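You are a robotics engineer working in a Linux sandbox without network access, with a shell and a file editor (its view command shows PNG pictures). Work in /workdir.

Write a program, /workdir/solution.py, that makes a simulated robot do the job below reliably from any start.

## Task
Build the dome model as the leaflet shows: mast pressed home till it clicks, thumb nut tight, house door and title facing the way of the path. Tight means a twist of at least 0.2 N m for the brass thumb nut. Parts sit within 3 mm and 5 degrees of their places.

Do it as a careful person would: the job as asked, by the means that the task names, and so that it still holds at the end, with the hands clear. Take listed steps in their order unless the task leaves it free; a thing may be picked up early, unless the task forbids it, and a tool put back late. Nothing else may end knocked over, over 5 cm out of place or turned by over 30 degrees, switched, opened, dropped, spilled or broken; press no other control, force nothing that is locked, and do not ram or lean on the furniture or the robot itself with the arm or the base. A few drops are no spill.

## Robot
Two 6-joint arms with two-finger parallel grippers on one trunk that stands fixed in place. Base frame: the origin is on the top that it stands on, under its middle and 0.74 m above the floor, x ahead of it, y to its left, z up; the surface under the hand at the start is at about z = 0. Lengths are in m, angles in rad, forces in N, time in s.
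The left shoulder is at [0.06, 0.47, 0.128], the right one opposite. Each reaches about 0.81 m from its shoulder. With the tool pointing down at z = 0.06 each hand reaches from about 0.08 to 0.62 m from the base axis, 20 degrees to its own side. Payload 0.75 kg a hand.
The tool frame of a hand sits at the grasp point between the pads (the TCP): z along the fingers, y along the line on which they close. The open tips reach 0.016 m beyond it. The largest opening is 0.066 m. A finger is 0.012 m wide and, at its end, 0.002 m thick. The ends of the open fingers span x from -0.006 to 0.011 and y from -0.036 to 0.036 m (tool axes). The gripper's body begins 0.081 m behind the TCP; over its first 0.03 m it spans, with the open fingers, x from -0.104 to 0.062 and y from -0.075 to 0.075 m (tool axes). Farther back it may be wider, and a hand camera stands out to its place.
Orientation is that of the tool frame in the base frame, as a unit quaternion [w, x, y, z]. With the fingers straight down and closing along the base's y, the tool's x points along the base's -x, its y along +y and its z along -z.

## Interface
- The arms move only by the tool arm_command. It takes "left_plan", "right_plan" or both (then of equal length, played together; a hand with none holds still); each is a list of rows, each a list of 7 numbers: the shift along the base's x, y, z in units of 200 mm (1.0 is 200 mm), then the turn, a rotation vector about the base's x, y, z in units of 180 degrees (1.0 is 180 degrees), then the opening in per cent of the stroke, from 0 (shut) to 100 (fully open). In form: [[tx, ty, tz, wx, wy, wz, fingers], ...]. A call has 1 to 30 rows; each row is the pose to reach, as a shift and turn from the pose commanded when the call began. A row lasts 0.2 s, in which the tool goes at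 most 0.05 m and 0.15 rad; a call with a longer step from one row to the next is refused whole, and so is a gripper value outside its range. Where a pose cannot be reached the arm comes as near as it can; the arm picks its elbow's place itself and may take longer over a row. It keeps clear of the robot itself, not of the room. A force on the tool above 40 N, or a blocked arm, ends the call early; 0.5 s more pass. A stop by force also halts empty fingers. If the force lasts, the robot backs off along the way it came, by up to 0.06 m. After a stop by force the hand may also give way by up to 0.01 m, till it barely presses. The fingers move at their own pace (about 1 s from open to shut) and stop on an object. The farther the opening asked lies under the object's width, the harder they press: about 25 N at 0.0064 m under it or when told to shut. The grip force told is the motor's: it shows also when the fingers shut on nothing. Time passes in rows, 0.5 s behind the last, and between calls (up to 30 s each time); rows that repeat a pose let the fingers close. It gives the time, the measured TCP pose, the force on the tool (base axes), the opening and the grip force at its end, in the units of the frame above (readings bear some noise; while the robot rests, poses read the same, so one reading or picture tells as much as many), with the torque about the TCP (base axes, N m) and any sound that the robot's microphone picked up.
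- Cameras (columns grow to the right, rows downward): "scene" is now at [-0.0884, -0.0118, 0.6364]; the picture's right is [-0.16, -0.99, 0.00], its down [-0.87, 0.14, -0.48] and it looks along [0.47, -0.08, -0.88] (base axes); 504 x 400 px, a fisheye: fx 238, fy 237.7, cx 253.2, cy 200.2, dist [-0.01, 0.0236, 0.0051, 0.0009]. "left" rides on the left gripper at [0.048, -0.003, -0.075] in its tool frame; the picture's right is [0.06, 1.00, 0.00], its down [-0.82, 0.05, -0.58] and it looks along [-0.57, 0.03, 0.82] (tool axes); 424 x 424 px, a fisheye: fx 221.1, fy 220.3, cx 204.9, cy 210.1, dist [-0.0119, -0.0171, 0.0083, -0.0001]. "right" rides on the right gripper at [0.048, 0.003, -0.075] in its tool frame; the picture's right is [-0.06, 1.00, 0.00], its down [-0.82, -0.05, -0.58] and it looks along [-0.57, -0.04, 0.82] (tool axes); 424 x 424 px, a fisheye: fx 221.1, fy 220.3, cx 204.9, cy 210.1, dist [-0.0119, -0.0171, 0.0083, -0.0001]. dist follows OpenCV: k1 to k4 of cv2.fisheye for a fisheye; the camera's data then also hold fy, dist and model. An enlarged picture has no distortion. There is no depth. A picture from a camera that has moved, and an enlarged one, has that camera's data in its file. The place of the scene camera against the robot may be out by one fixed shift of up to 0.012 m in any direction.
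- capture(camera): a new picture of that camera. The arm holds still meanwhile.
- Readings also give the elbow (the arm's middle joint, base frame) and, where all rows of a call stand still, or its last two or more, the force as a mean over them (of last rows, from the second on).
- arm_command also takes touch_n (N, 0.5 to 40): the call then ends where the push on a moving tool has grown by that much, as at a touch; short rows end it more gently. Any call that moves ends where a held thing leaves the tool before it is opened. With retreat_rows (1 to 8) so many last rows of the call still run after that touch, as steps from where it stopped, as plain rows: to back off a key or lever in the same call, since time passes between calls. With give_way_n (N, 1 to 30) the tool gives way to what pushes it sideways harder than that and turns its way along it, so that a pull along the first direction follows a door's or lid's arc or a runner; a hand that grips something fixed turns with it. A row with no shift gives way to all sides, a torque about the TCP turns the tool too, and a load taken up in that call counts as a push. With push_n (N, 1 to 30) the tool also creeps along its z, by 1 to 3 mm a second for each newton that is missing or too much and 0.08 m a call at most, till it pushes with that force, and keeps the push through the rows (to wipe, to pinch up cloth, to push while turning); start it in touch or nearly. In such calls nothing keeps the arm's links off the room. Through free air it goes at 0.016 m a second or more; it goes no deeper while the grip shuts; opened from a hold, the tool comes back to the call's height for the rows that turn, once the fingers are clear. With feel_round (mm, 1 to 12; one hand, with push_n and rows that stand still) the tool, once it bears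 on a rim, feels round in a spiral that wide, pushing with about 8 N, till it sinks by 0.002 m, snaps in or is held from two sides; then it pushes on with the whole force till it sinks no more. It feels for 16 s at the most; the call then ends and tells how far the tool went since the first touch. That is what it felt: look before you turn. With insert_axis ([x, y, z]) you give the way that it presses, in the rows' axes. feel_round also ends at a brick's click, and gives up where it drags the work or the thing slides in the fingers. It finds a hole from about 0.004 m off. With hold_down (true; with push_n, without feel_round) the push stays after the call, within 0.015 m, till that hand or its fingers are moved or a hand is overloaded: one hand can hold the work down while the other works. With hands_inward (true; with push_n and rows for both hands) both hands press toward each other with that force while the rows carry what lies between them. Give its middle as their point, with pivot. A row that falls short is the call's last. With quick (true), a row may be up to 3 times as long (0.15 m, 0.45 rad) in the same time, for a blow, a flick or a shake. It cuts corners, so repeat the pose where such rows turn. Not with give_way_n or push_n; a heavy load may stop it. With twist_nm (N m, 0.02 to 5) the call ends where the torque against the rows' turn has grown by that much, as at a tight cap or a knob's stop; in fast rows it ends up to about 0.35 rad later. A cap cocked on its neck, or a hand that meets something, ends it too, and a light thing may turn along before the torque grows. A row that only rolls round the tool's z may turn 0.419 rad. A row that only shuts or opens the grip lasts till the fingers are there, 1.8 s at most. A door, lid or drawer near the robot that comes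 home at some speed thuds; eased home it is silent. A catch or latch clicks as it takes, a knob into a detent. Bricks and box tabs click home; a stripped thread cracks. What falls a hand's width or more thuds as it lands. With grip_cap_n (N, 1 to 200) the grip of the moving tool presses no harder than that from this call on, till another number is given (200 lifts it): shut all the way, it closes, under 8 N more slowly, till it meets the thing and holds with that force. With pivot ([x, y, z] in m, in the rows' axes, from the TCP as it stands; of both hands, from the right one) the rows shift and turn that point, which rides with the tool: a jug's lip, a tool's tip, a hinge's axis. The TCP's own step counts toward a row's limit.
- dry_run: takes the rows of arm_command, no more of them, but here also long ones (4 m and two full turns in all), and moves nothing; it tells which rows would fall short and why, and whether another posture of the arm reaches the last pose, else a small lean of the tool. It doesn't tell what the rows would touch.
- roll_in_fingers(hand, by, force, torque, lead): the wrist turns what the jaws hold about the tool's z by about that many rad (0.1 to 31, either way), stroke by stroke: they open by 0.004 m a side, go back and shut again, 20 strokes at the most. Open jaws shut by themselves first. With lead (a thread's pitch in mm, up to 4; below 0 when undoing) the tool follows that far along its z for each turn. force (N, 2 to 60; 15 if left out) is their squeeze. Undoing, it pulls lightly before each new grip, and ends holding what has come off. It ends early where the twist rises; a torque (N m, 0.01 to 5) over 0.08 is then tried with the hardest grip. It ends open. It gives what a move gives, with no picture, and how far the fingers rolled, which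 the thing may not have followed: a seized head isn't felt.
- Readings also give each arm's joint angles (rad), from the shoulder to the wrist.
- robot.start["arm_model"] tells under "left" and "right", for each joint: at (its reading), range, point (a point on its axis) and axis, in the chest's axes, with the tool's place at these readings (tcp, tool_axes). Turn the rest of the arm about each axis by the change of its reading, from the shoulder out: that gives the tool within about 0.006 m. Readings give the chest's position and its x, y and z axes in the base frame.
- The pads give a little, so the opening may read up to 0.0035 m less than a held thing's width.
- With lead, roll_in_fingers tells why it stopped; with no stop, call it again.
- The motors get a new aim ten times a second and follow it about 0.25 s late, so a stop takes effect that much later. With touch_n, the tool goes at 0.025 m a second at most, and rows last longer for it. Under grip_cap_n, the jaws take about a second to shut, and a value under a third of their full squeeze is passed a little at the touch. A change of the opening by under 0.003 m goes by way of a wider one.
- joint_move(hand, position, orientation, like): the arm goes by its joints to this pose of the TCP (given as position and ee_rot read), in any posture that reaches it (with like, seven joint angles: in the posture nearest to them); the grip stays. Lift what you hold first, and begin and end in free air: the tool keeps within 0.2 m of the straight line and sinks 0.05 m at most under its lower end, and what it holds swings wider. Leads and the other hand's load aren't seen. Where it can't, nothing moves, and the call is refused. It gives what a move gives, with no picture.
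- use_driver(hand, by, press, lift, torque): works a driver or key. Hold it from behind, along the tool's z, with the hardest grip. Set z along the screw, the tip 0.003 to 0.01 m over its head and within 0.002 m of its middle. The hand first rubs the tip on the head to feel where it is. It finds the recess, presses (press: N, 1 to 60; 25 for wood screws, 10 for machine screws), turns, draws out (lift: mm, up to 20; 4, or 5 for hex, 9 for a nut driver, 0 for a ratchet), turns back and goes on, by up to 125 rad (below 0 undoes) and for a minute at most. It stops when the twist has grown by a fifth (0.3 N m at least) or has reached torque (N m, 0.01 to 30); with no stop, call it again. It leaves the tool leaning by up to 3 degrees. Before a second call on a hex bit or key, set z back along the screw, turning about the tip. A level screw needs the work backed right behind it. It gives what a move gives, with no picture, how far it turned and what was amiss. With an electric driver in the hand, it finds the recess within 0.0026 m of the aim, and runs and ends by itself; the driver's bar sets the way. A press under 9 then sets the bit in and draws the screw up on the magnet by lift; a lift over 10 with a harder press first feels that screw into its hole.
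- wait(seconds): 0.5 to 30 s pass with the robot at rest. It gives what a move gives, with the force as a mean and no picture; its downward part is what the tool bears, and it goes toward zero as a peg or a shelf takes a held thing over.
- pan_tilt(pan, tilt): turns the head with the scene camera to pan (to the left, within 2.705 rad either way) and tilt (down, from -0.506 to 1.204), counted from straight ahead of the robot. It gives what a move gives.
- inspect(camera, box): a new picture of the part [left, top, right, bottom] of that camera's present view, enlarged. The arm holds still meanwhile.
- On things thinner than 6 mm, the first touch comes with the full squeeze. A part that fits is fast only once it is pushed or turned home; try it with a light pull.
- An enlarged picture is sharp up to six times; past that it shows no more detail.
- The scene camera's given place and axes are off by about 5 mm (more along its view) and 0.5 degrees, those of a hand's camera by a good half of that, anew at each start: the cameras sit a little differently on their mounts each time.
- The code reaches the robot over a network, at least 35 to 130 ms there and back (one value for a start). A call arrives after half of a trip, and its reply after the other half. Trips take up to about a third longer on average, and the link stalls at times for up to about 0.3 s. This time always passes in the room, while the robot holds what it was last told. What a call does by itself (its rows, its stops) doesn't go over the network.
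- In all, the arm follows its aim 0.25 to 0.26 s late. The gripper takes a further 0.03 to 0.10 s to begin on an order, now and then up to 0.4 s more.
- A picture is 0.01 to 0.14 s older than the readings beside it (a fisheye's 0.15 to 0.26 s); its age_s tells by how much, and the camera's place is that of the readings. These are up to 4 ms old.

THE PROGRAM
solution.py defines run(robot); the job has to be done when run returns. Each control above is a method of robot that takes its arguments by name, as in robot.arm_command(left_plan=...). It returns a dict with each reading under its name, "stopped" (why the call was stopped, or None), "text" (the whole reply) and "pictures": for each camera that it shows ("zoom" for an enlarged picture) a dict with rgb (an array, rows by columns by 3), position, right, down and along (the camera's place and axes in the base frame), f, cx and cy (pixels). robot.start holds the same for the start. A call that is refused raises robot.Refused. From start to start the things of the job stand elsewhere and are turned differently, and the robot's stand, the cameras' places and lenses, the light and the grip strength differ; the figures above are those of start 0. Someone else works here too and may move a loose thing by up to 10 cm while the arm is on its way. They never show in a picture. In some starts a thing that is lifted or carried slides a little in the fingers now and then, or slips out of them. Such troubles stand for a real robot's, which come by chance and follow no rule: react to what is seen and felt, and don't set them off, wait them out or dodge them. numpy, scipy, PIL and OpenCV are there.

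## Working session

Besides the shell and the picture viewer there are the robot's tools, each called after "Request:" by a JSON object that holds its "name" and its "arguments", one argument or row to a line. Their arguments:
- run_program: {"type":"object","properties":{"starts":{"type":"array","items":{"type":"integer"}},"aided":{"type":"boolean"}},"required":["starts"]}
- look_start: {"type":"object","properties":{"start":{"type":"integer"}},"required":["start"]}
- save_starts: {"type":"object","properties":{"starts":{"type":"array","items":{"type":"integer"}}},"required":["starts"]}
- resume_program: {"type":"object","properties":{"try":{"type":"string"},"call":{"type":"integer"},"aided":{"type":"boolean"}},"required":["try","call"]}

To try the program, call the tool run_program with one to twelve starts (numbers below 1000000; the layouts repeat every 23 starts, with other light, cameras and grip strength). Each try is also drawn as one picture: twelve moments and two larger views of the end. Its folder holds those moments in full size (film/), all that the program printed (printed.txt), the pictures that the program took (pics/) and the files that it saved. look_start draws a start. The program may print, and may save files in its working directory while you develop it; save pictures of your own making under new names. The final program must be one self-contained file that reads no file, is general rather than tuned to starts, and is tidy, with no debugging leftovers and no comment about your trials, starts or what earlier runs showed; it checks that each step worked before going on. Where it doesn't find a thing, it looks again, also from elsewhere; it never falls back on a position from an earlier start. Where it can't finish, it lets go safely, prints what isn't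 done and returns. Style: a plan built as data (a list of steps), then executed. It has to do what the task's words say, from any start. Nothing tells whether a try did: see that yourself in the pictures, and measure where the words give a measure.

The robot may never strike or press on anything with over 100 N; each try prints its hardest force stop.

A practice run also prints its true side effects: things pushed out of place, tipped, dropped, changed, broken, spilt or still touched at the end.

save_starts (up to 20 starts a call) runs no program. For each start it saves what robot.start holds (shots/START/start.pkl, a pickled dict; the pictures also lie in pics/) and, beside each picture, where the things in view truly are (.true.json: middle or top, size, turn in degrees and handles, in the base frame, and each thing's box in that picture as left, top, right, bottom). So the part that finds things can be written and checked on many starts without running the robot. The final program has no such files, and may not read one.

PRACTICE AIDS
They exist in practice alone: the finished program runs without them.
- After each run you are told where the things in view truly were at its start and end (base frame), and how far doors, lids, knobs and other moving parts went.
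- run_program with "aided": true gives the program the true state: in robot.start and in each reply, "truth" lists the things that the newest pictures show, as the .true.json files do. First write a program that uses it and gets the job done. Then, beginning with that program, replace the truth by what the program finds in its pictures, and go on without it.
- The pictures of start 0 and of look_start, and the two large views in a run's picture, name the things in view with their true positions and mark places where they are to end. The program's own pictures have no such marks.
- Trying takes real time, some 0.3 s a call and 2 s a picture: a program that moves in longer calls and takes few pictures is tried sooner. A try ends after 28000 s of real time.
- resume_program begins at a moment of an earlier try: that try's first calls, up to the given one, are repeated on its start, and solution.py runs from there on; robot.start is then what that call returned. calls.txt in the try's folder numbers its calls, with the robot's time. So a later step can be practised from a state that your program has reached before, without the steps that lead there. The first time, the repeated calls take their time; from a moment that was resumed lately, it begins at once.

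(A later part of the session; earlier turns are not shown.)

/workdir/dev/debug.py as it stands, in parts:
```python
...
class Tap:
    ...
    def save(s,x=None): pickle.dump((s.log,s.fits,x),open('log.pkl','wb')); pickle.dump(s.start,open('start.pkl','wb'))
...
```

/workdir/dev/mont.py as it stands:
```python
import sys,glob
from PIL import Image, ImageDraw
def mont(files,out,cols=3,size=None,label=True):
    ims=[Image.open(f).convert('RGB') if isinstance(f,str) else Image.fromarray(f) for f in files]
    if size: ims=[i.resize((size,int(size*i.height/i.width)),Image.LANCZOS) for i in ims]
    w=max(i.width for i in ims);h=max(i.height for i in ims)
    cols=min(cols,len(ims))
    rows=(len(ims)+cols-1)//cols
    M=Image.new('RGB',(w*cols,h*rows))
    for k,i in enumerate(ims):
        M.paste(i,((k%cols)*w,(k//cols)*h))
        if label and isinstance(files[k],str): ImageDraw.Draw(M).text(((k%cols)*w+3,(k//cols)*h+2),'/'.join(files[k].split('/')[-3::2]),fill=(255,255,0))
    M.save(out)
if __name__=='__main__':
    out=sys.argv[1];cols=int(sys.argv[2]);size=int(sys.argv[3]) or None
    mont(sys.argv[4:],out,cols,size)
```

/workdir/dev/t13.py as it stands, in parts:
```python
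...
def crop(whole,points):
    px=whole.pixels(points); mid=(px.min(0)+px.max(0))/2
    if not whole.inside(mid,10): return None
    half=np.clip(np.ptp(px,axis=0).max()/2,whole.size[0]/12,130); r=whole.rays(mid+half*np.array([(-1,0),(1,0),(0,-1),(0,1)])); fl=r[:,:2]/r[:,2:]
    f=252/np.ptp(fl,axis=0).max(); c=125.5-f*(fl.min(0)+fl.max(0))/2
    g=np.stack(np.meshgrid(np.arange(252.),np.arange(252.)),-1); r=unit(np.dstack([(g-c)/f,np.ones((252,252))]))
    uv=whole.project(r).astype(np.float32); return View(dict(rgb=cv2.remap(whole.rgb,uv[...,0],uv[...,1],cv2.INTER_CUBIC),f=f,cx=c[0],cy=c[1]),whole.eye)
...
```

View /workdir/v/a.png

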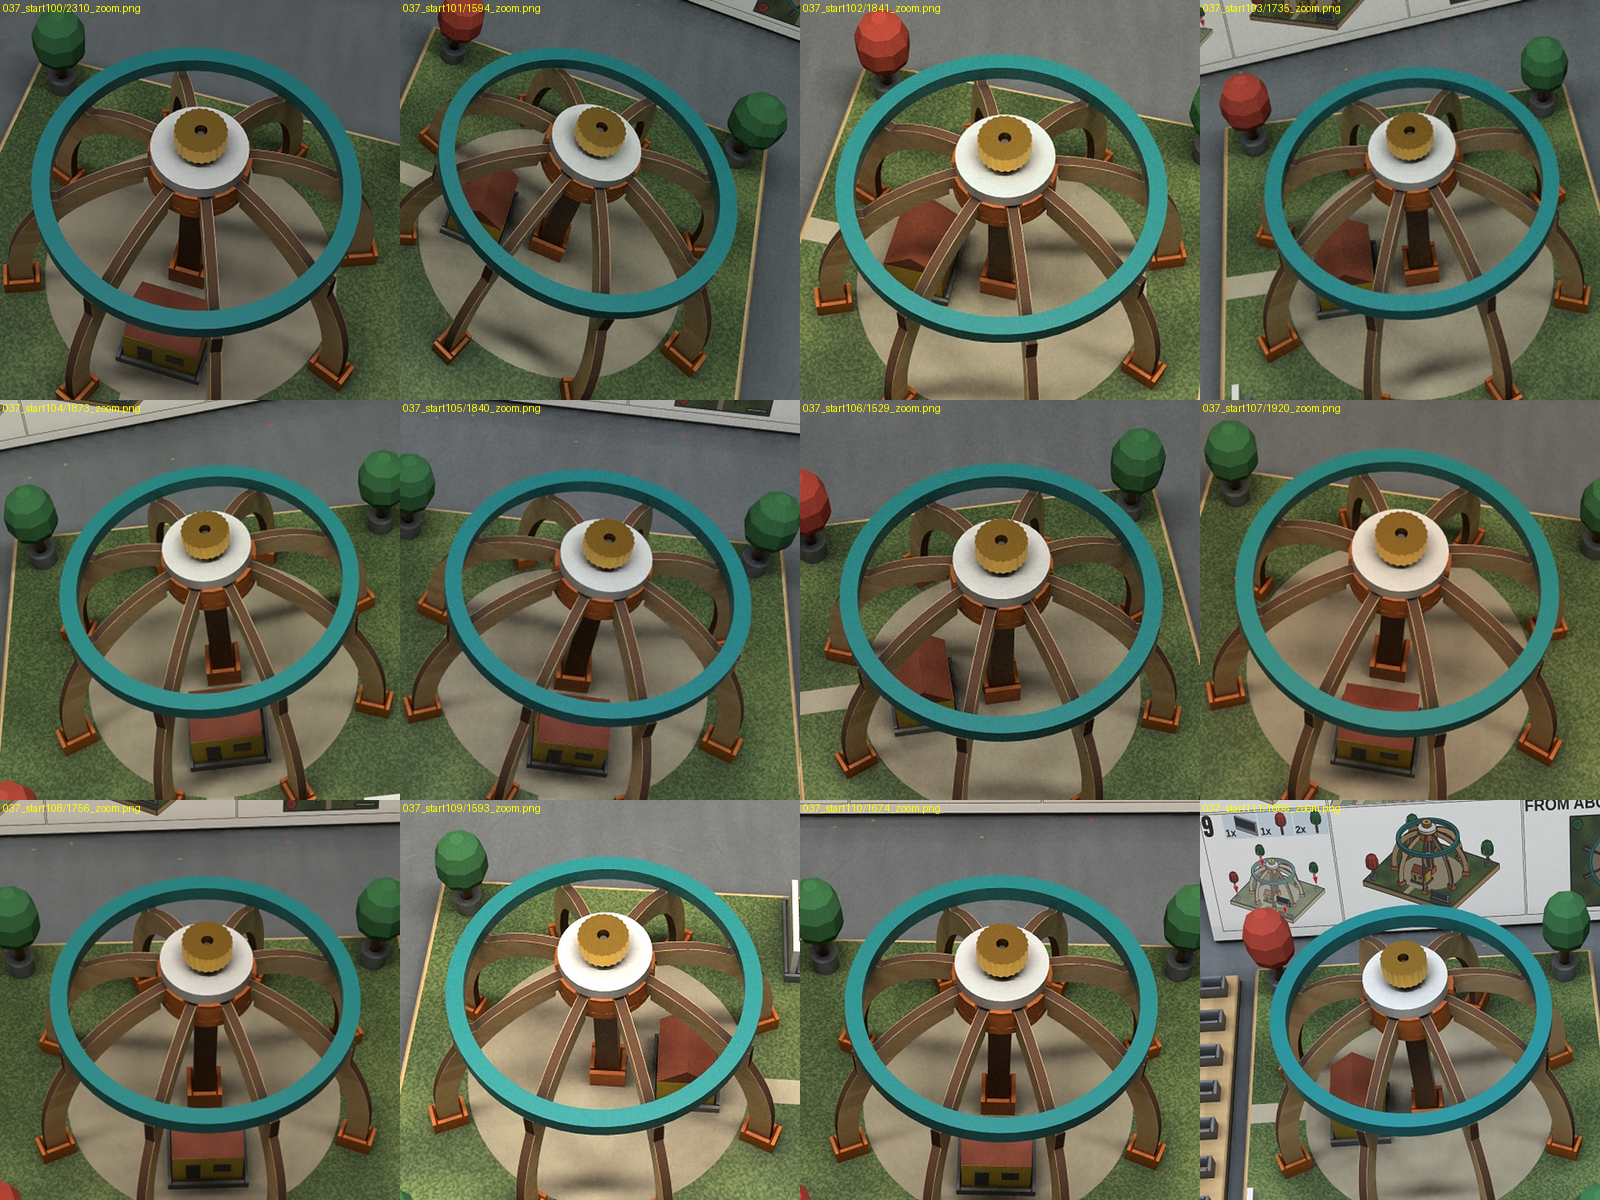

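```bash
cd /workdir/dev; ls ../runs/037_start100/pics/*.png | sed 's/.*_//' | sort | uniq -c; cat ../runs/037_start100/pics/990_zoom.json; echo; for s in 100 101 102 103 104 105 106 107 108 109 110 111; do echo $s $(awk '{print $4}' ../runs/037_start$s/calls.txt | sort | uniq -c | tr '\n' ' ') $(tail -1 ../runs/037_start$s/calls.txt | awk '{print $2}'); done; grep -v "arm_command$\|inspect$\|capture$" ../runs/037_start100/calls.txt | awk '{print $1,$2,$4,$5,$6,$7}' | tr '\n' ';' | cut -c1-3000
```

```text
    210 left.png
     32 right.png
     36 scene.png
    509 zoom.png
{"position": [0.3352, -0.4769, 0.3183], "right": [-0.996, -0.0873, -0.0174], "down": [-0.0431, 0.3022, 0.9522], "along": [-0.0779, 0.9492, -0.3048], "f": 1263.7, "cx": 51.5, "cy": 109.4, "age_s": 0.197}
100 1425 arm_command 275 capture 56 dry_run 509 inspect 4 joint_move 2526.9
101 1020 arm_command 186 capture 5 dry_run 340 inspect 4 joint_move 1759.5
102 1145 arm_command 210 capture 27 dry_run 414 inspect 4 joint_move 2116.1
103 1097 arm_command 202 capture 13 dry_run 378 inspect 4 joint_move 1929.6
104 1162 arm_command 212 capture 67 dry_run 387 inspect 4 joint_move 1954.6
105 1171 arm_command 212 capture 15 dry_run 395 inspect 4 joint_move 2007.6
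106 967 arm_command 176 capture 13 dry_run 329 inspect 4 joint_move 1718.9
107 1162 arm_command 206 capture 122 dry_run 385 inspect 4 joint_move 1970.8
108 1066 arm_command 195 capture 81 dry_run 370 inspect 4 joint_move 1778.7
109 1004 arm_command 184 capture 21 dry_run 340 inspect 4 joint_move 1744.4
110 1018 arm_command 190 capture 47 dry_run 375 inspect 4 joint_move 1762.6
111 1052 arm_command 195 capture 8 dry_run 366 inspect 4 joint_move 1764.9
3 6.4 joint_move   ;7 13.7 joint_move   ;92 170.1 dry_run   ;211 295.1 dry_run   ;692 857.6 dry_run   ;1150 1391.3 joint_move   ;1210 1454.3 joint_move   ;1221 1469.3 dry_run   ;2039 2325.4 dry_run   ;2040 2325.5 dry_run   ;2041 2327.3 dry_run   ;2042 2327.4 dry_run   ;2049 2330.0 dry_run   ;2050 2330.2 dry_run   ;2051 2330.3 dry_run   ;2052 2330.5 dry_run   ;2053 2330.7 dry_run   ;2054 2330.8 dry_run   ;2055 2331.0 dry_run   ;2056 2331.1 dry_run   ;2057 2331.2 dry_run   ;2058 2331.5 dry_run   ;2059 2331.7 dry_run   ;2060 2332.4 dry_run   ;2061 2332.5 dry_run   ;2062 2332.9 dry_run   ;2063 2333.1 dry_run   ;2064 2333.2 dry_run   ;2065 2333.4 dry_run   ;2066 2333.5 dry_run   ;2067 2333.7 dry_run   ;2068 2333.8 dry_run   ;2069 2334.0 dry_run   ;2070 2334.1 dry_run   ;2071 2334.2 dry_run   ;2072 2334.4 dry_run   ;2073 2334.5 dry_run   ;2074 2334.7 dry_run   ;2075 2334.8 dry_run   ;2076 2334.9 dry_run   ;2077 2335.1 dry_run   ;2078 2335.2 dry_run   ;2079 2335.4 dry_run   ;2080 2335.6 dry_run   ;2081 2335.7 dry_run   ;2082 2335.8 dry_run   ;2083 2336.0 dry_run   ;2084 2336.1 dry_run   ;2085 2336.3 dry_run   ;2086 2336.4 dry_run   ;2087 2336.6 dry_run   ;2088 2336.7 dry_run   ;2089 2336.8 dry_run   ;2111 2360.0 dry_run   ;2141 2394.1 dry_run   ;2165 2420.6 dry_run   ;2166 2420.7 dry_run   ;2167 2420.8 dry_run   ;2195 2447.9 dry_run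   ;2218 2474.4 dry_run   ;
```

```bash
cd /workdir/dev; cat > seq.py <<'E'
import sys,glob,numpy as np
from PIL import Image, ImageDraw
run,s,a,b=sys.argv[1],sys.argv[2],int(sys.argv[3]),int(sys.argv[4])
size=int(sys.argv[5]) if len(sys.argv)>5 else 130
step=int(sys.argv[6]) if len(sys.argv)>6 else 1
kinds=sys.argv[7].split(',') if len(sys.argv)>7 else ['left','right','scene']
n=lambda f:int(f.split('/')[-1].split('_')[0])
fs=[f for f in sorted(glob.glob(f'../runs/{run}_start{s}/pics/*.png'),key=n) if a<=n(f)<=b and f.split('_')[-1][:-4] in kinds][::step]
cols=1600//size; rows=-(-len(fs)//cols)
M=Image.new('RGB',(cols*size,rows*size))
for k,f in enumerate(fs):
    im=Image.open(f).convert('RGB')
    if not f.endswith('zoom.png'):
        w,h=im.size; r=130
        cx,cy=(w//2,h//2+15)
        im=im.crop((cx-r,cy-r,cx+r,cy+r))
    M.paste(im.resize((size,size),Image.LANCZOS),(k%cols*size,k//cols*size))
    ImageDraw.Draw(M).text((k%cols*size+2,k//cols*size+1),f.split('/')[-1][:-4][:6],fill=(255,255,0))
M.save('../v/a.png'); print(len(fs),M.size)
E
python seq.py 037 100 1230 2330 133
```

```text
140 (1596, 1596)
```

View /workdir/v/a.png

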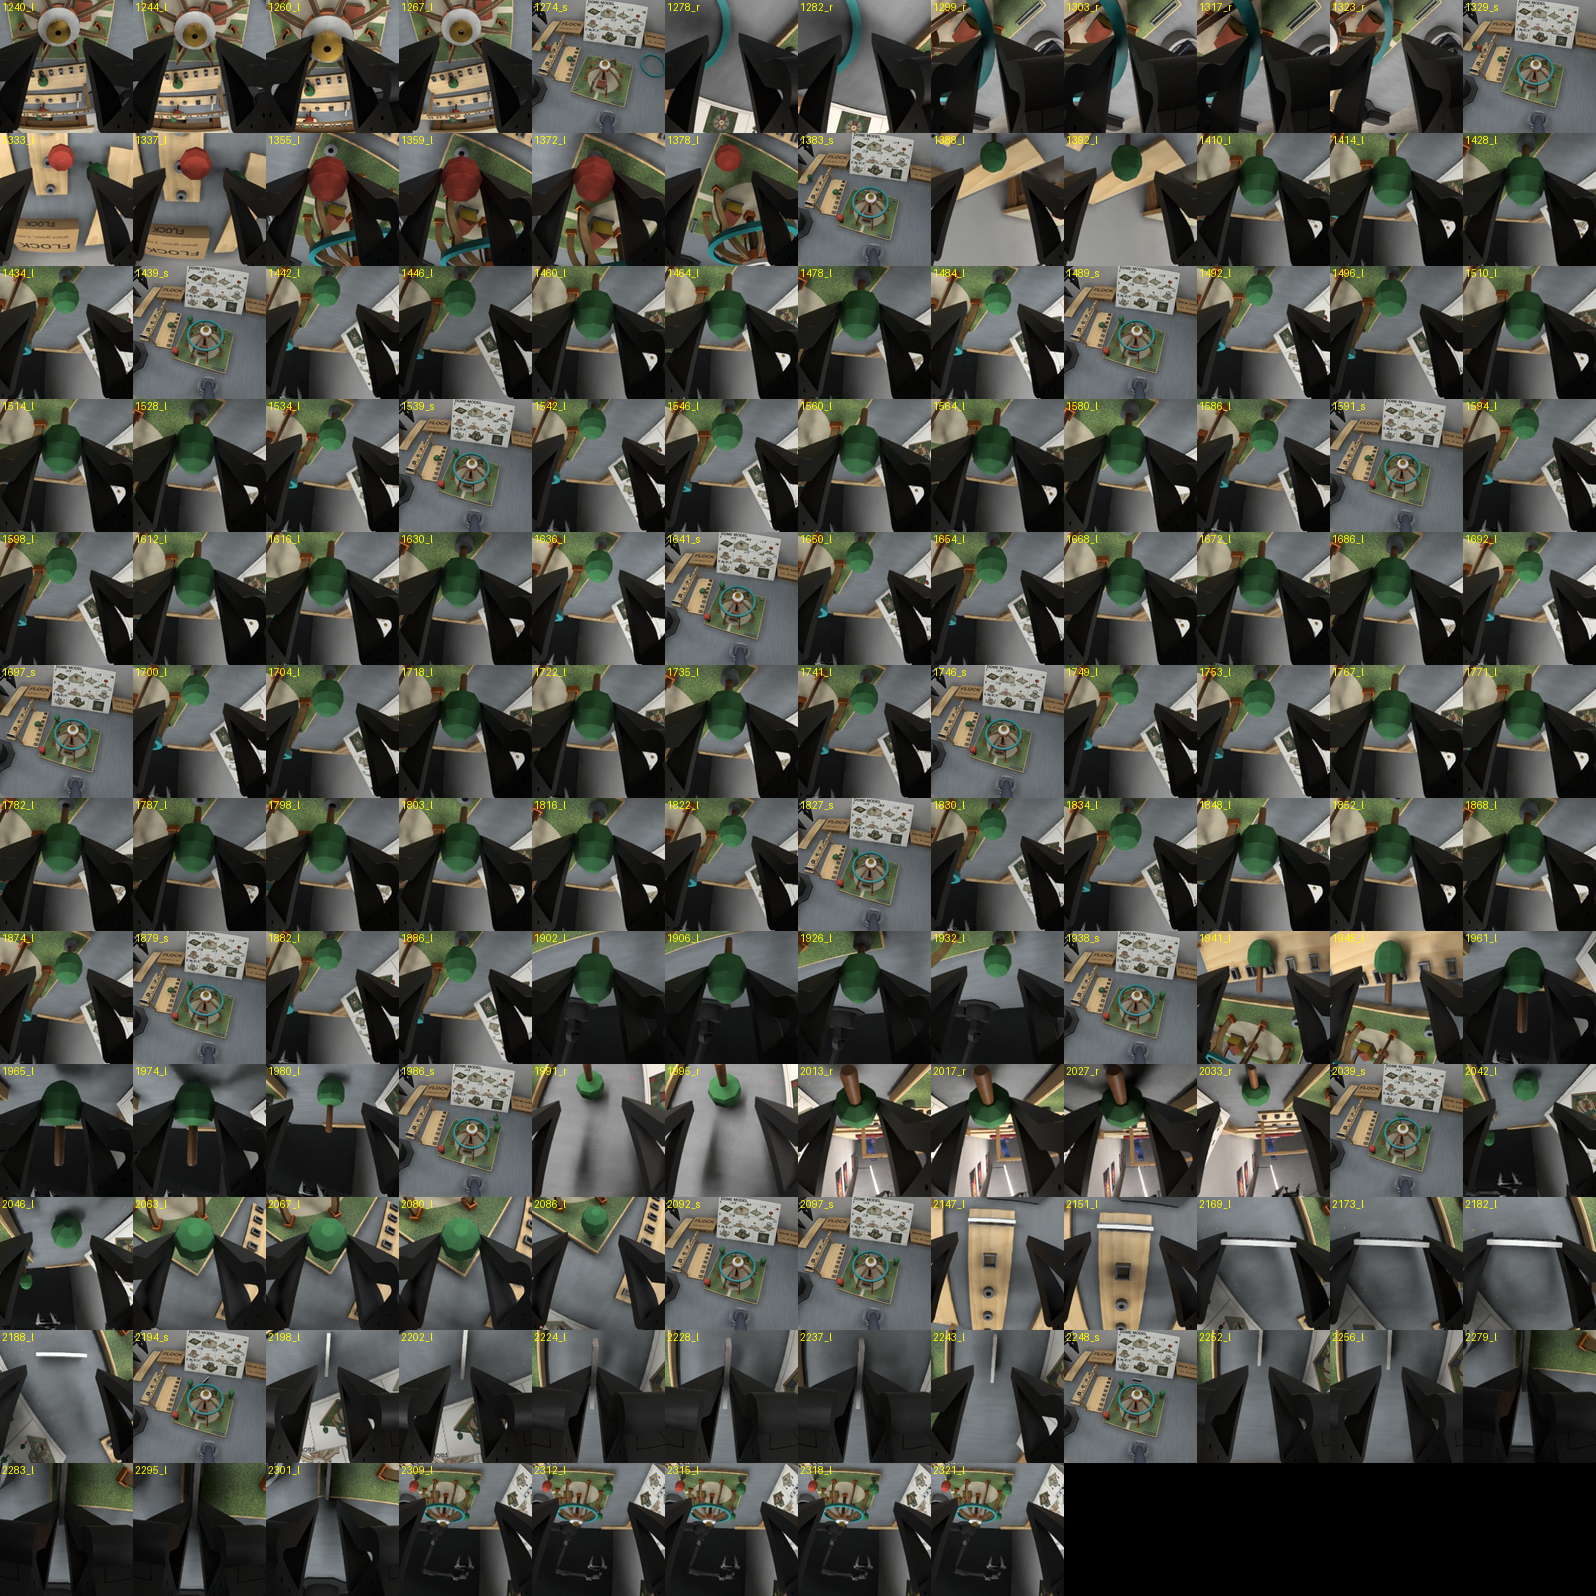

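```bash
cd /workdir/dev; P=../runs/037_start100/pics; ls $P | grep -E "^(143[0-9]|144[0-3]|1489|149[0-1]|193[6-9]|1940|209[0-9])_.*png" | tr '\n' ' '; python mont.py ../v/a.png 4 400 $P/1435_zoom.png $P/1436_zoom.png $P/1440_zoom.png $P/1490_zoom.png $P/1540_zoom.png $P/1880_zoom.png $P/1939_zoom.png $P/2093_zoom.png; sed -n '/    def check/,/    def best_slide/p' ../solution.py | head -120; sed -n '/^def sits_at/,/^class Builder/p' ../solution.py
```

```text
1430_zoom.png 1434_left.png 1435_zoom.png 1436_zoom.png 1439_scene.png 1442_left.png 1443_zoom.png 1489_scene.png 1938_scene.png 2092_scene.png 2097_scene.png 2098_zoom.png 2099_zoom.png     def check(self, part, place, arm):
        """Looks at the part that the hand has just left; returns whether it sits at the place."""
        self.rig.look(arm, [part], ball(part.middle, part.kind.radius + 0.015), [place.base] * bool(place.base))
        return sits_at(part, place)

    # whole steps

    def places_for(self, step):
        """The step's free seats, the one that is farthest for the nearer arm first, and its waiting places."""
        part, base = self.things[step.part], self.things[step.base]
        taken = [thing.at for thing in self.rig.riders(base) if thing.kind is part.kind and thing is not part]
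        free = [Place(base, T) for T in step.seats if all(norm((base.world @ T)[:3, 3] - at) > 0.02 for at in taken)]
        shoulder = min((arm.link.shoulder for arm in self.rig.arms), key=lambda point: norm(point - part.at))
        free.sort(key=lambda place: -norm(world_of(place)[:3, 3] - shoulder))
        return free + [Place(base, T) for T in step.waits]

    def best_slide(self, step):
def sits_at(part, place):
    off, turn = part.kind.misfit(inv(world_of(place)) @ part.world)
    return norm(off) < NEAR_ENOUGH and turn < STRAIGHT_ENOUGH


class Builder:Traceback (most recent call last):
  File "/workdir/dev/mont.py", line 16, in <module>
    mont(sys.argv[4:],out,cols,size)
    ~~~~^^^^^^^^^^^^^^^^^^^^^^^^^^^^
  File "/workdir/dev/mont.py", line 4, in mont
    ims=[Image.open(f).convert('RGB') if isinstance(f,str) else Image.fromarray(f) for f in files]
         ~~~~~~~~~~^^^
    fp = builtins.open(filename, "rb")
FileNotFoundError: [Errno 2] No such file or directory: '../runs/037_start100/pics/1440_zoom.png'
```

View /workdir/v/a.png

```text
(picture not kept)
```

```bash
cd /workdir/dev; P=../runs/037_start100/pics; python mont.py ../v/b.png 4 380 $P/1435_zoom.png $P/1436_zoom.png $P/1485_zoom.png $P/1486_zoom.png $P/1875_zoom.png $P/1876_zoom.png $P/2087_zoom.png $P/2088_zoom.png; grep -n "NEAR_ENOUGH\|STRAIGHT_ENOUGH" ../solution.py; sed -n 1274,1582p ../solution.py
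```

```text
1877:NEAR_ENOUGH, STRAIGHT_ENOUGH, TIGHT = 3 * MM, 5 * DEG, 0.2
1898:    return norm(off) < NEAR_ENOUGH and turn < STRAIGHT_ENOUGH
class Thing(Body):
    """A body of a known kind.

    known: it has been found. fast: it can no longer be lifted. missed_at: where a close look has not shown it.
    twin_lead: by how many points of its edges the last looks have favoured its twin.
    """

    def __init__(self, name, kind, T=None, parent=None):
        super().__init__(name, kind.shape, T, parent)
        self.kind, self.known, self.fast, self.missed_at, self.twin_lead = kind, False, False, [], 0

    @property
    def middle(self):
        return apply(self.world, self.kind.middle)

    def bears(self, point):
        """Whether the point lies over this thing."""
        local, points = apply(inv(self.world), point), self.shape.points
        return ((local > points.min(0)) & (local < points.max(0)))[:2].all()

    def loosely(self, cov):
        """The covariance in its own axes of a spread that is meant about its middle, in upright axes."""
        return spread_about(pose(self.world[:3, :3].T, self.kind.middle), cov)

    def settle(self):
        """Lays a loose thing level where it is nearly so, and keeps it out of the table."""
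        for up in (self.T[:3, :3] @ rest[2, :3] for rest in self.kind.rests):
            if angle_between(up, UP) < 5 * DEG:
                self.T = pose(swing(up, UP) @ self.T[:3, :3], self.middle) @ shift(*-self.kind.middle)
        self.T = shift(z=max(0, -apply(self.T, self.shape.points)[:, 2].min())) @ self.T


class Rig:
    """The robot, and what its cameras have told of the things round it.

    latched: the mast's catch was last heard to take. outset, latest: the first and the newest snapshot of the scene.
    """

    def __init__(self, robot, things):
        self.robot, self.things = robot, things
        self.latched, self.views, self.outset, self.latest = False, [], None, None
        self.arms = [Arm(self, side) for side in ("left", "right")]
        self.camera = Camera(self, "scene")
        self.stand = Body("robot", Shape(stand_faces([arm.link.shoulder for arm in self.arms])))
        for arm in self.arms:
            self.true_up_camera(arm)

    def call(self, name, **arguments):
        try:
            reply = getattr(self.robot, name)(**arguments)
        except self.robot.Refused as refusal:
            raise Trouble(f"{name} was refused: {refusal}") from refusal
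        for sound in re.findall("snap|click|pop", str(reply.get("heard"))):
            self.latched = sound != "pop"
        if "left_position" in reply:
            for arm in self.arms:
                arm.read(reply)
        return reply

    def other(self, arm):
        return self.arms[arm is self.arms[0]]

    def holder_of(self, thing):
        return next((arm for arm in self.arms if arm.held is thing), None)

    def known(self):
        return [thing for thing in self.things if thing.known]

    def riders(self, thing):
        """The things that stand in or on this one."""
        return [other for other in self.things if thing in other.chain()[1:]]

    def scene(self):
        return self.known() + [body for arm in self.arms for body in (arm.hand, *arm.fingers.values())]

    def slack(self, thing):
        """How far a thing may be from where it was last seen; the pads square the mast better than its outline tells."""
        if thing.kind in STANDS:
            return ON_TABLE
        if self.holder_of(thing):
            squared = np.diag([1] * 5 + [0.2 if thing.kind is MAST else 1])
            return squared @ spread_about(inv(thing.T) @ shift(*PAD), IN_FINGERS) @ squared
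        return FAST if thing.fast and thing.kind is MAST else SEATED if thing.parent else thing.loosely(LOOSE)

    def fit(self, views, wanted, free, needed, least=0.4, **options):
        """A fit that is kept only where it bears out the needed bodies; the hands that took part learn from it."""
        arms = [arm for arm in self.arms if any(arm.hand in body.chain() for body in wanted + [v.eye for v in views])]
        free = {**{arm.hand: arm.doubt() for arm in arms}, **free}
        before = [body.T for body in free]
        fit = Fit(views, wanted, free, self.scene(), **options)
        missed = [body for body in needed if fit.support(body) < least]
        if missed:
            for body, T in zip(free, before):
                body.T = T
        else:
            for arm in arms:
                arm.learn(fit.doubt(arm.hand))
        return missed

    def look(self, arm, needed, focus, also=()):
        """Looks with all three cameras and sets the poses right; it is trouble if a needed thing is not there."""
        views = [arm.camera.whole(), self.camera.close_up(focus), self.other(arm).camera.close_up(focus)]
        self.views = views = [view for view in views if view]
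        stands = [stand for stand in self.stands() if norm(stand.at - focus.mean(0)) < 0.35]
        wanted = list(dict.fromkeys([*needed, *also, *stands]))
        free = {thing: self.slack(thing) for thing in wanted}
        missed = (self.fit(views, wanted, free, needed, reaches=(14, 7, 4))
                  and self.fit(views, wanted, {thing: 6 * cov for thing, cov in free.items()}, needed,
                               reaches=(36, 12, 4), tries=20))
        if missed == [arm.held]:
            believed = arm.held.T
            self.find_in_fingers(arm.held)
            missed = self.fit(views, wanted, free, needed, 0.5, reaches=(14, 7, 4))
            arm.held.T = believed if missed else arm.held.T
        if missed:
            missed[0].missed_at.append(missed[0].middle)
            raise Trouble(f"the {missed[0].name} is not where it was")
        part = needed[0]
        if part.kind in FRONTS and self.is_reversed(part):
            part.T = part.T @ turn_z(np.pi)
            raise Trouble(f"the {part.name} faces the other way")
        if part.kind in TWINS and part.parent in (None, arm.hand) and self.is_twin(part):
            part.T, part.twin_lead = part.T @ TWINS[part.kind], 0
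            raise Trouble(f"the {part.name} is turned otherwise")

    def is_twin(self, thing):
        """Whether the last few looks have borne out the edges of the thing's twin clearly better than its own."""
        T = thing.T
        for turn, sign in ((np.eye(4), -1), (TWINS[thing.kind], 1)):
            thing.T = T @ turn
            thing.twin_lead += sign * np.where(Fit(self.views, [thing], {thing: FAST}, self.scene(), (4,)).hit, 1, -1).sum()
        thing.T, thing.twin_lead = T, max(0, thing.twin_lead)
        return thing.twin_lead > 20

    def tones_on(self, view, T, points):
        """The tones that the view shows at points of a wall which faces toward -y at this pose, if it shows them."""
        to_eye = inv(view.eye.world)
        tris = np.concatenate([apply(to_eye @ body.world, body.shape.tris)
                               for body in self.scene() if body is not view.eye.parent])
        points = apply(to_eye @ T, points)
        pixels, free = view.project(points), first_hits(tris, unit(points))[0] > np.linalg.norm(points, axis=1) - 1.5 * MM
        shown = view.inside(pixels) & free & (unit(points) @ (to_eye @ T)[:3, 1] > 0.25)
        return tone(view.colours(pixels[shown])) if shown.mean() > 0.5 else None

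    def is_reversed(self, thing):
        """Whether the newest views show the thing's front where its back should be, or the other way round."""
        (*patches, judge), votes = FRONTS[thing.kind], 0
        for view, (turn, sign) in itertools.product(self.views, ((0, 1), (np.pi, -1))):
            tones = [self.tones_on(view, thing.world @ turn_z(turn), patch) for patch in patches]
            if all(patch is not None for patch in tones):
                votes += sign * judge(*tones)
        return votes < 0

    def find_in_fingers(self, part):
        """Tries in the newest views whether a held part has swung or slid between the pads."""
        def tried(T):
            part.T = T
            fit = Fit(self.views, [part], {part: self.slack(part)}, self.scene(), (14, 7, 4))
            return fit.support(part) ** 2 * fit.hit.sum(), part.T

        poses = [shift(*PAD + slid * UP) @ turn_y(angle * DEG) @ shift(*-PAD) @ part.T
                 for angle in range(-90, 91, 15) for slid in (0, 8 * MM)]
        part.T = max(map(tried, poses), key=FIRST)[1]

    def still_there(self, thing):
        """Checks with the scene camera that a thing is about where it was, unless a close look has just denied it."""
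        if not thing.parent and any(norm(place - thing.middle) < MM for place in thing.missed_at):
            return False
        group, close = [thing] + self.riders(thing), self.camera.close_up(ball(thing.middle, 1.3 * thing.kind.radius))
        slack = self.slack(thing) if thing.parent else thing.loosely(4 * ON_TABLE if thing.kind in STANDS else ROUGHLY)
        least = 0.45 if thing.parent and not thing.missed_at else 0.6
        return close and not self.fit([close], group, {thing: slack}, [thing], least, reaches=(16, 8, 4))

    def snapshot(self):
        return Snapshot(self.camera.whole(), {body: body.world for body in self.scene()})

    def is_scenery(self, thing, T):
        """Whether what is taken for the thing at this pose has been there from the outset, when the thing was elsewhere."""
        was = self.outset and self.outset.poses.get(thing)
        if was is None or norm(apply(was, thing.kind.middle) - apply(T, thing.kind.middle)) < 0.7 * thing.kind.radius:
            return False
        pixels = self.latest.view.pixels(apply(T, thing.shape.cloud()))
        return at_pixels(changes(self.outset.view, self.latest.view), pixels).mean() < 0.3

    def true_up_camera(self, arm):
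        """Finds how a hand's camera sits on its mount, from the fingers in its picture."""
        eye, tips = arm.camera.eye, Body("fingertips", T=shift(z=16 * MM), parent=arm.hand)
        eye.attach(tips)
        Fit([arm.camera.lens], list(arm.fingers.values()), {tips: spread(3, 3, 0.8, 0.8)}, reaches=(20, 10, 5, 3), tries=12)
        eye.attach(arm.hand)

    def true_up_scene(self, board):
        """Sets the scene camera's pose so that the board lies flat on the table."""
        corners = apply(board.world, rectangle(130, 110, 0) * MM)
        views = [self.camera.close_up(ball(corner, 0.1)) for corner in corners]
        if self.fit(views, [board], {board: ROUGHLY}, [board], reaches=(12, 6, 3)):
            raise Trouble("the board is not seen clearly")
        flat = shift(*board.at[:2], STANDS[BOARD]) @ turn_z(heading(board.T[:, 0]))
        self.camera.eye.T, board.T = flat @ inv(board.T) @ self.camera.eye.T, flat

    def stands(self):
        return [thing for thing in self.known() if thing.kind in STANDS]

    def level_at(self, point, thing):
        if thing.kind in STANDS:
            return 0.0
        return next((STANDS[stand.kind] for stand in self.stands() if stand.bears(point)), 0.0)

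    def covers(self, thing):
        """The triangles of known things that hide the thing or may be taken for it; flat ground is not among them."""
        covers = [np.zeros((0, 3, 3))]
        for other in self.known():
            tris = apply(other.world, other.shape.tris)
            if thing.kind not in STANDS and (other.kind in STANDS or other.kind is LEAFLET):
                high = tris[..., 2].mean(1) > 0.7 * thing.kind.height + 0.02 * (other.kind in STANDS)
                tris = tris[high | (other.shape.paints == PAINT["orange"]).all(1)]
            covers.append(tris)
        return np.concatenate(covers)

    def sightings(self, thing, camera, view, doubt):
        """Searches the camera's whole view for the thing, and tries the likeliest places close up, one by one."""
        kind, group = thing.kind, [thing] + self.riders(thing)
        balance, covers = white_balance(view), self.covers(thing)

        def fitted(close, score, T, cov=doubt):
            thing.attach(None, T)
            fit = Fit([close], group, {thing: thing.loosely(cov)}, self.scene(), (20, 8, 4))
            support = fit.hit.sum() / (len(fit.hit) + 8)
            misses = sum(norm(place - thing.middle) < 20 * MM for place in thing.missed_at)
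            return Sighting(support + 0.7 * score - 0.15 * misses, support, score, thing.T)

        search = Search(view, balance, group, covers)
        rough = [max((found[0] for found in search.guesses(spot, self.level_at(spot, thing))), key=FIRST)
                 for spot in search.spots(7)]
        for _, T in sorted(rough, key=FIRST, reverse=True)[:4]:
            spot = apply(T, kind.middle)
            close = camera.close_up(ball(spot, 1.4 * kind.radius))
            if close:
                search = Search(close, balance * exposure(view, close), group, covers)
                best = max((fitted(close, *guess) for found in search.guesses(spot, self.level_at(spot, thing))
                            for guess in distinct(found, 6 // len(kind.lies))), key=FIRST)
                if kind.pinches and kind not in STANDS and best.support < 0.75 and best.score > 0.5:
                    askew = fitted(close, best.score, fitted(close, best.score, best.T, ASKEW).T, ASKEW)
                    best = askew if askew.support > best.support + 0.1 else best
                beside = [best.T @ shift(y=slots * 34 * MM) for slots in (-3, -2, -1, 1, 2, 3) if kind is RACK]
                yield max([best] + [fitted(close, best.score, T) for T in beside], key=FIRST)

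    def find(self, thing, camera, view, doubt=ROUGHLY):
        """Sets the thing, with what stands in it, where the camera shows it; tells whether it does."""
        group, parent, best = [thing] + self.riders(thing), thing.parent, Sighting(0, 0, 0, thing.world)
        for member in group:
            member.known = False
        for seen in self.sightings(thing, camera, view, doubt):
            if seen.support > 0.55 and seen.score > 0.2 and seen.merit > 0.78 and not self.is_scenery(thing, seen.T):
                best = max(best, seen, key=FIRST)
            if best.merit > 1.1:
                break
        thing.attach(None if best.merit else parent, best.T)
        for member in group:
            member.known = best.merit > 0
        return thing.known

    def change_since(self, earlier, part, paints):
        """The map of what is new in the latest snapshot (below zero: it cannot tell), and where the part is likeliest."""
        view = self.latest.view
        new = changes(earlier.view, view)
        new[silhouette(view, apply(earlier.poses[part], part.shape.tris), 2)] = -1
        heat = np.where(new < 0, 0.15, np.maximum(new - 0.3, 0))
        for body, shot in itertools.product(set(self.scene()) - set(self.things), (earlier, self.latest)):
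            hidden = silhouette(view, apply(shot.poses[body], body.shape.tris), 10)
            new[hidden], heat[hidden] = -1, 0
        tones, ground = tone(view.smooth * white_balance(view)), view.on_level(np.indices(view.size).T, 0.03)
        heat *= np.max([likeness(tones, paint) for paint in paints if paint.sum() > 120], axis=0)
        heat *= np.exp(-np.linalg.norm((ground - part.middle)[..., :2], axis=-1) / 0.3) * (np.abs(ground[..., 1]) < 0.62)
        width = 0.6 * part.kind.radius * view.focal[0] / 0.7
        return new, ground.reshape(-1, 3)[cv2.GaussianBlur(heat, (0, 0), width).argmax()]

    def find_fallen(self, part, earlier):
        """Searches with all three cameras for the part where the scene has changed since the earlier snapshot."""
        view, aspects, kind, before = self.latest.view, Aspects(part.kind), part.kind, (part.parent, part.T)
        new, spot = self.change_since(earlier, part, aspects.paints)
        close = self.camera.close_up(ball(spot, 1.8 * kind.radius + 0.01))
        if not close:
            return False
        witnesses = [Witness(close, white_balance(view) * exposure(view, close), aspects.paints, self.scene(),
                             lambda pixels: at_pixels(new, view.project(close.rays(pixels))))]
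        for side in (arm.camera.whole() for arm in self.arms):
            self.fit([side], self.stands(), {}, [], reaches=(24, 10, 4))
            witnesses.append(Witness(side, white_balance(side), aspects.paints, self.scene()))
        sharp = witnesses[0].sharp.max(0)
        good = np.argwhere(sharp >= sharp.max() - 0.5 * abs(sharp.max()))[:, ::-1] * witnesses[0].step
        places = np.vstack([close.on_level(good, z) for z in np.arange(0, 0.16, 0.01)])
        found = distinct(aspects.likeliest(witnesses, places), 8)
        views = [close] + [arm.camera.close_up(ball(apply(found[0][1], kind.middle), 1.4 * kind.radius))
                           for arm in self.arms]
        views, sightings = [view for view in views if view], []
        for score, T in found + [(0, earlier.poses[part])]:
            part.attach(None, T)
            for _ in range(2):
                fit = Fit(views, [part], {part: part.loosely(ASKEW)}, self.scene(), (20, 8, 4))
            support = fit.support(part)
            sightings.append(Sighting(support + 0.2 * score / max(found[0][0], 0.1), support, score, part.T))
        best = max(sightings, key=FIRST)
        part.known = best.support > 0.6
        part.parent, part.T = (None, best.T) if part.known else before
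        return part.known


def distinct(found, count):
```

View /workdir/v/b.png

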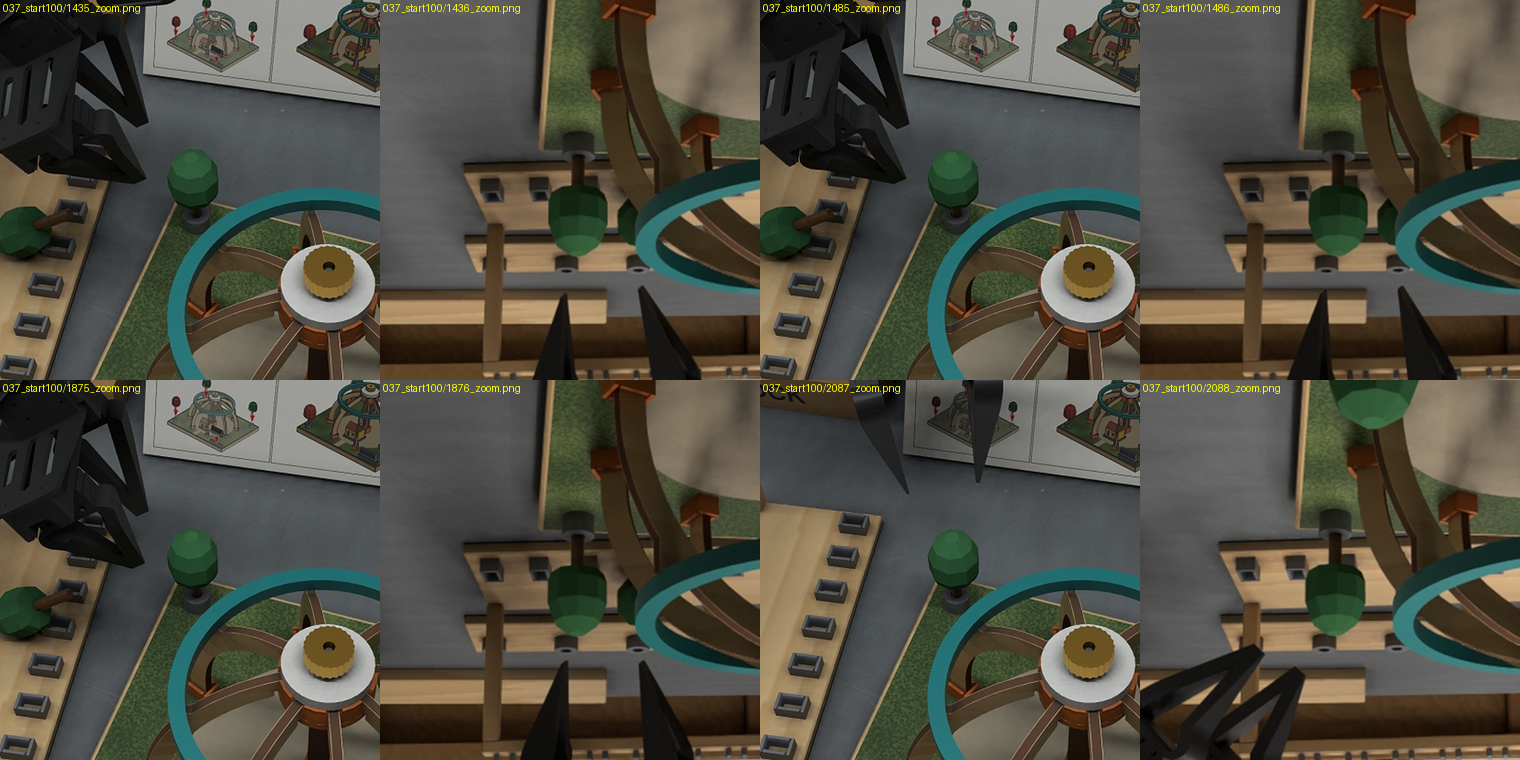

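```bash
cd /workdir/dev; sed -n 1732,1875p ../solution.py; python - <<'E'
import glob
from PIL import Image, ImageDraw
n=lambda f:int(f.split('/')[-1].split('_')[0])
fs=sorted(glob.glob('../runs/037_start100/pics/*_scene.png'),key=n)[:18]
M=Image.new('RGB',(6*260,3*260))
for k,f in enumerate(fs):
    im=Image.open(f).convert('RGB').crop((90,130,220,260)).resize((260,260),Image.LANCZOS)
    M.paste(im,(k%6*260,k//6*260)); ImageDraw.Draw(M).text((k%6*260+2,k//6*260+1),f.split('/')[-1],fill=(255,255,0))
M.save('../v/c.png')
E
```

```text
class NoRoute(Trouble):
    """No chain of grasps takes a part to its seat."""


def world_of(place):
    return place.T if place.base is None else place.base.world @ place.T


class Route:
    """The cheapest way of taking a part to its seat; where no one grasp will do, it is set down in between.

    sockets are other places in which the part may stand for a while; shunned lists poses at which an arm has failed.
    """

    def __init__(self, rig, part, seat, sockets=(), shunned=(), spare=SPARE):
        self.rig, self.part, self.shunned, self.room = rig, part, shunned, room_of(rig, [part])
        self.likes, self.room.spare = np.array(part.kind.likes), spare
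        self.places, self.sockets = [Place(part.parent, part.T), seat], list(sockets)

    def rise(self, place):
        """How far the part has to go up from this place to be free of everything."""
        points, heights = apply(world_of(place), self.part.shape.cloud(5 * MM)), np.arange(0.03, 0.16, 0.01)
        return next((z for z in heights if self.room.round(points + z * UP) > 0.7 * ROOMY), heights[-1])

    def table_places(self, rests):
        """Free places on the table between the arms, for these ways of resting."""
        kind, spots = self.part.kind, []
        grid = np.mgrid[0.06:0.52:0.02, -0.3:0.31:0.02, 0.015:0.016].reshape(3, -1).T
        free = self.room.tree.query(grid)[0] - kind.radius
        far = np.max([np.linalg.norm(grid - arm.link.shoulder, axis=1) for arm in self.rig.arms], axis=0)
        for i in np.argsort(far - 3 * np.minimum(free, 0.04)):
            if free[i] > 0.012 and len(spots) < 10 and all(norm(grid[i] - spot) > 0.07 for spot in spots):
                spots.append(grid[i])
        return [Place(None, shift(*spot[:2]) @ turn_z(yaw) @ rest)
                for rest in rests for spot in spots for yaw in kind.yaws(rest, 30)]

    def reach_costs(self, place, holds):
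        """For each hold and likeness, the cost of the hand's pose at this place, as far as the arm alone goes."""
        rise, costs = self.rise(place) if place.base else 0.04, []
        for arm, group in itertools.groupby(holds, key=lambda hold: hold[0]):
            hands = world_of(place) @ self.likes @ np.array([grasp.T for _, grasp in group])[:, None]
            fine = (hands[..., 2, 2] < 0) & ((hands[..., 2, :3] @ PALM_CORNERS.T).min(-1) + hands[..., 2, 3] > 0.012)
            if self.part.kind is NUT and place.base:
                fine &= hands[..., 2, 2] < -0.995
            for T in (T for other, T in self.shunned if other is arm):
                fine &= np.abs((hands - T)[..., :3, :] * (1, 1, 1, 20)).max((-1, -2)) > 0.3
            cost, hands = np.full(fine.shape, np.inf), hands[fine]
            passed = np.array([hands, hands @ shift(z=-self.part.kind.stand_off), shift(z=rise) @ hands])
            cost[fine] = strain(arm, passed).max(0)
            cost[fine] += (np.arccos(np.minimum(-hands[:, 2, 2], 1)) / (55 * DEG)) ** 2
            costs.append(cost)
        return np.concatenate(costs), rise

    def room_cost(self, arm, hand, grasp, rise):
        """The cost of what is near as the open hand comes to this pose and goes straight up from it."""
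        gap = spare_for(grasp.width)
        least = self.room.round_arm(arm, arm.angles_for(hand), gap)
        coming = [hand @ shift(z=-grasp.stand_off * k / 3) for k in (1, 2, 3)]
        for T in coming + [shift(z=z) @ hand for z in (0.015, rise / 2, rise)]:
            least = min(least, self.room.round_hand(T, gap))
            if least < TOUCHING:
                return np.inf
        return 1.5 * (1 - least / (10 * MM)) ** 2

    def search(self, places, holds, held):
        """The cost of the best route, and its steps as indices of place, hold and likeness.

        The slow checks are made only on the steps of the route that leads so far.
        """
        costs, rises = zip(*(self.reach_costs(place, holds) for place in places))
        costs, checks = np.array(costs), collections.defaultdict(lambda: [body_cost, self.room_cost])
        if held:
            costs[0], costs[0, -1, 0], checks[0, len(holds) - 1, 0] = np.inf, 0, []
        tolls = np.array([0, 0] + [2 + (place.base is None) for place in places[2:]])
        own, best = np.array([grasp.cost for _, grasp in holds]), costs.min(2)
        while True:
            total, steps = cheapest(best, own, tolls)
            steps = [(p, h, int(costs[p, h].argmin())) for p, h in steps]
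            due = max((len(checks[step]) for step in steps), default=0)
            if not due:
                return total, steps
            for p, h, k in (step for step in steps if len(checks[step]) == due):
                arm, grasp = holds[h]
                costs[p, h, k] += checks[p, h, k].pop()(arm, world_of(places[p]) @ self.likes[k] @ grasp.T, grasp, rises[p])
                best[p, h] = costs[p, h].min()

    def best(self):
        """The cost of the best route, and for each of its stops the place, the arm, its grasp and the likeness."""
        holder = self.rig.holder_of(self.part)
        holds = [(arm, grasp) for arm in self.rig.arms for grasp in grasps_of(self.part.kind)]
        if holder:
            holds.append((holder, holder.grasp._replace(T=inv(self.part.T), cost=0)))
        places, rests = self.places, self.part.kind.rests
        total, steps = self.search(places, holds, holder)
        for too_dear, sockets, ways in ((4, self.sockets, rests[:1]), (9, [], rests[1:])):
            if total > too_dear:
                places = places + sockets + self.table_places(ways)
                total, steps = self.search(places, holds, holder)
        return total, [(places[p], *holds[h], self.likes[k]) for p, h, k in steps]

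    def next_leg(self):
        """The arm and its grasp, the place that it should bring the part to, and the part's likeness there."""
        stops = self.best()[1]
        if not stops:
            raise NoRoute(f"no grasp takes the {self.part.name} to its place")
        (_, arm, grasp, first), (place, _, _, second) = stops[:2]
        return arm, grasp._replace(T=first @ grasp.T), place, second @ inv(first)


def hold_for_sliding(rig, stand, by):
    """The cost, the arm and the grasp for sliding a stand by so much, with the pull in line with its middle."""
    load = [thing for thing in rig.known() if stand.bears(thing.middle)]
    room, outline = room_of(rig, load), apply(stand.world, stand.shape.cloud(5 * MM))
    if any(room.round(outline + share * by + 3 * MM * UP) < 3 * MM for share in (0.5, 1)):
        return np.inf, None, None
    grasps = [grasp._replace(cost=0) for grasp in grasps_of(stand.kind)
              if abs(cross(apply(stand.world @ grasp.T, PAD) - stand.middle, unit(by))[2]) < 20 * MM]
    holds = [(arm, grasp) for arm in rig.arms if not arm.held for grasp in grasps]
    route = Route(rig, stand, Place(None, shift(*by) @ stand.world))
    total, steps = route.search(route.places, holds, None) if holds else (np.inf, [])
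    return (total, *holds[steps[0][1]]) if steps else (np.inf, None, None)


def cheapest(costs, own, tolls):
    """The cheapest chain of holds from place 0 to place 1: its cost and its pairs of place and hold.

    costs has a row for each place and a column for each hold; own is each hold's cost and tolls each place's.
    """
    reach, trail, totals = np.where(np.arange(len(costs)) == 0, 0, np.inf), [], []
    for _ in range(3):
        taking = reach[:, None] + costs
        leaving = taking.min(0) + own + costs
        reach = leaving.min(1) + tolls
        trail.append((taking.argmin(0), leaving.argmin(1)))
        totals.append(reach[1])
    steps, place = [], 1
    for taken_at, left_by in trail[int(np.argmin(totals))::-1] if min(totals) < np.inf else ():
        hold = int(left_by[place])
        steps[:0] = [(int(taken_at[hold]), hold), (place, hold)]
        place = steps[0][0]
    return min(totals), steps


# ---------------------------------------------------------------- the work
```

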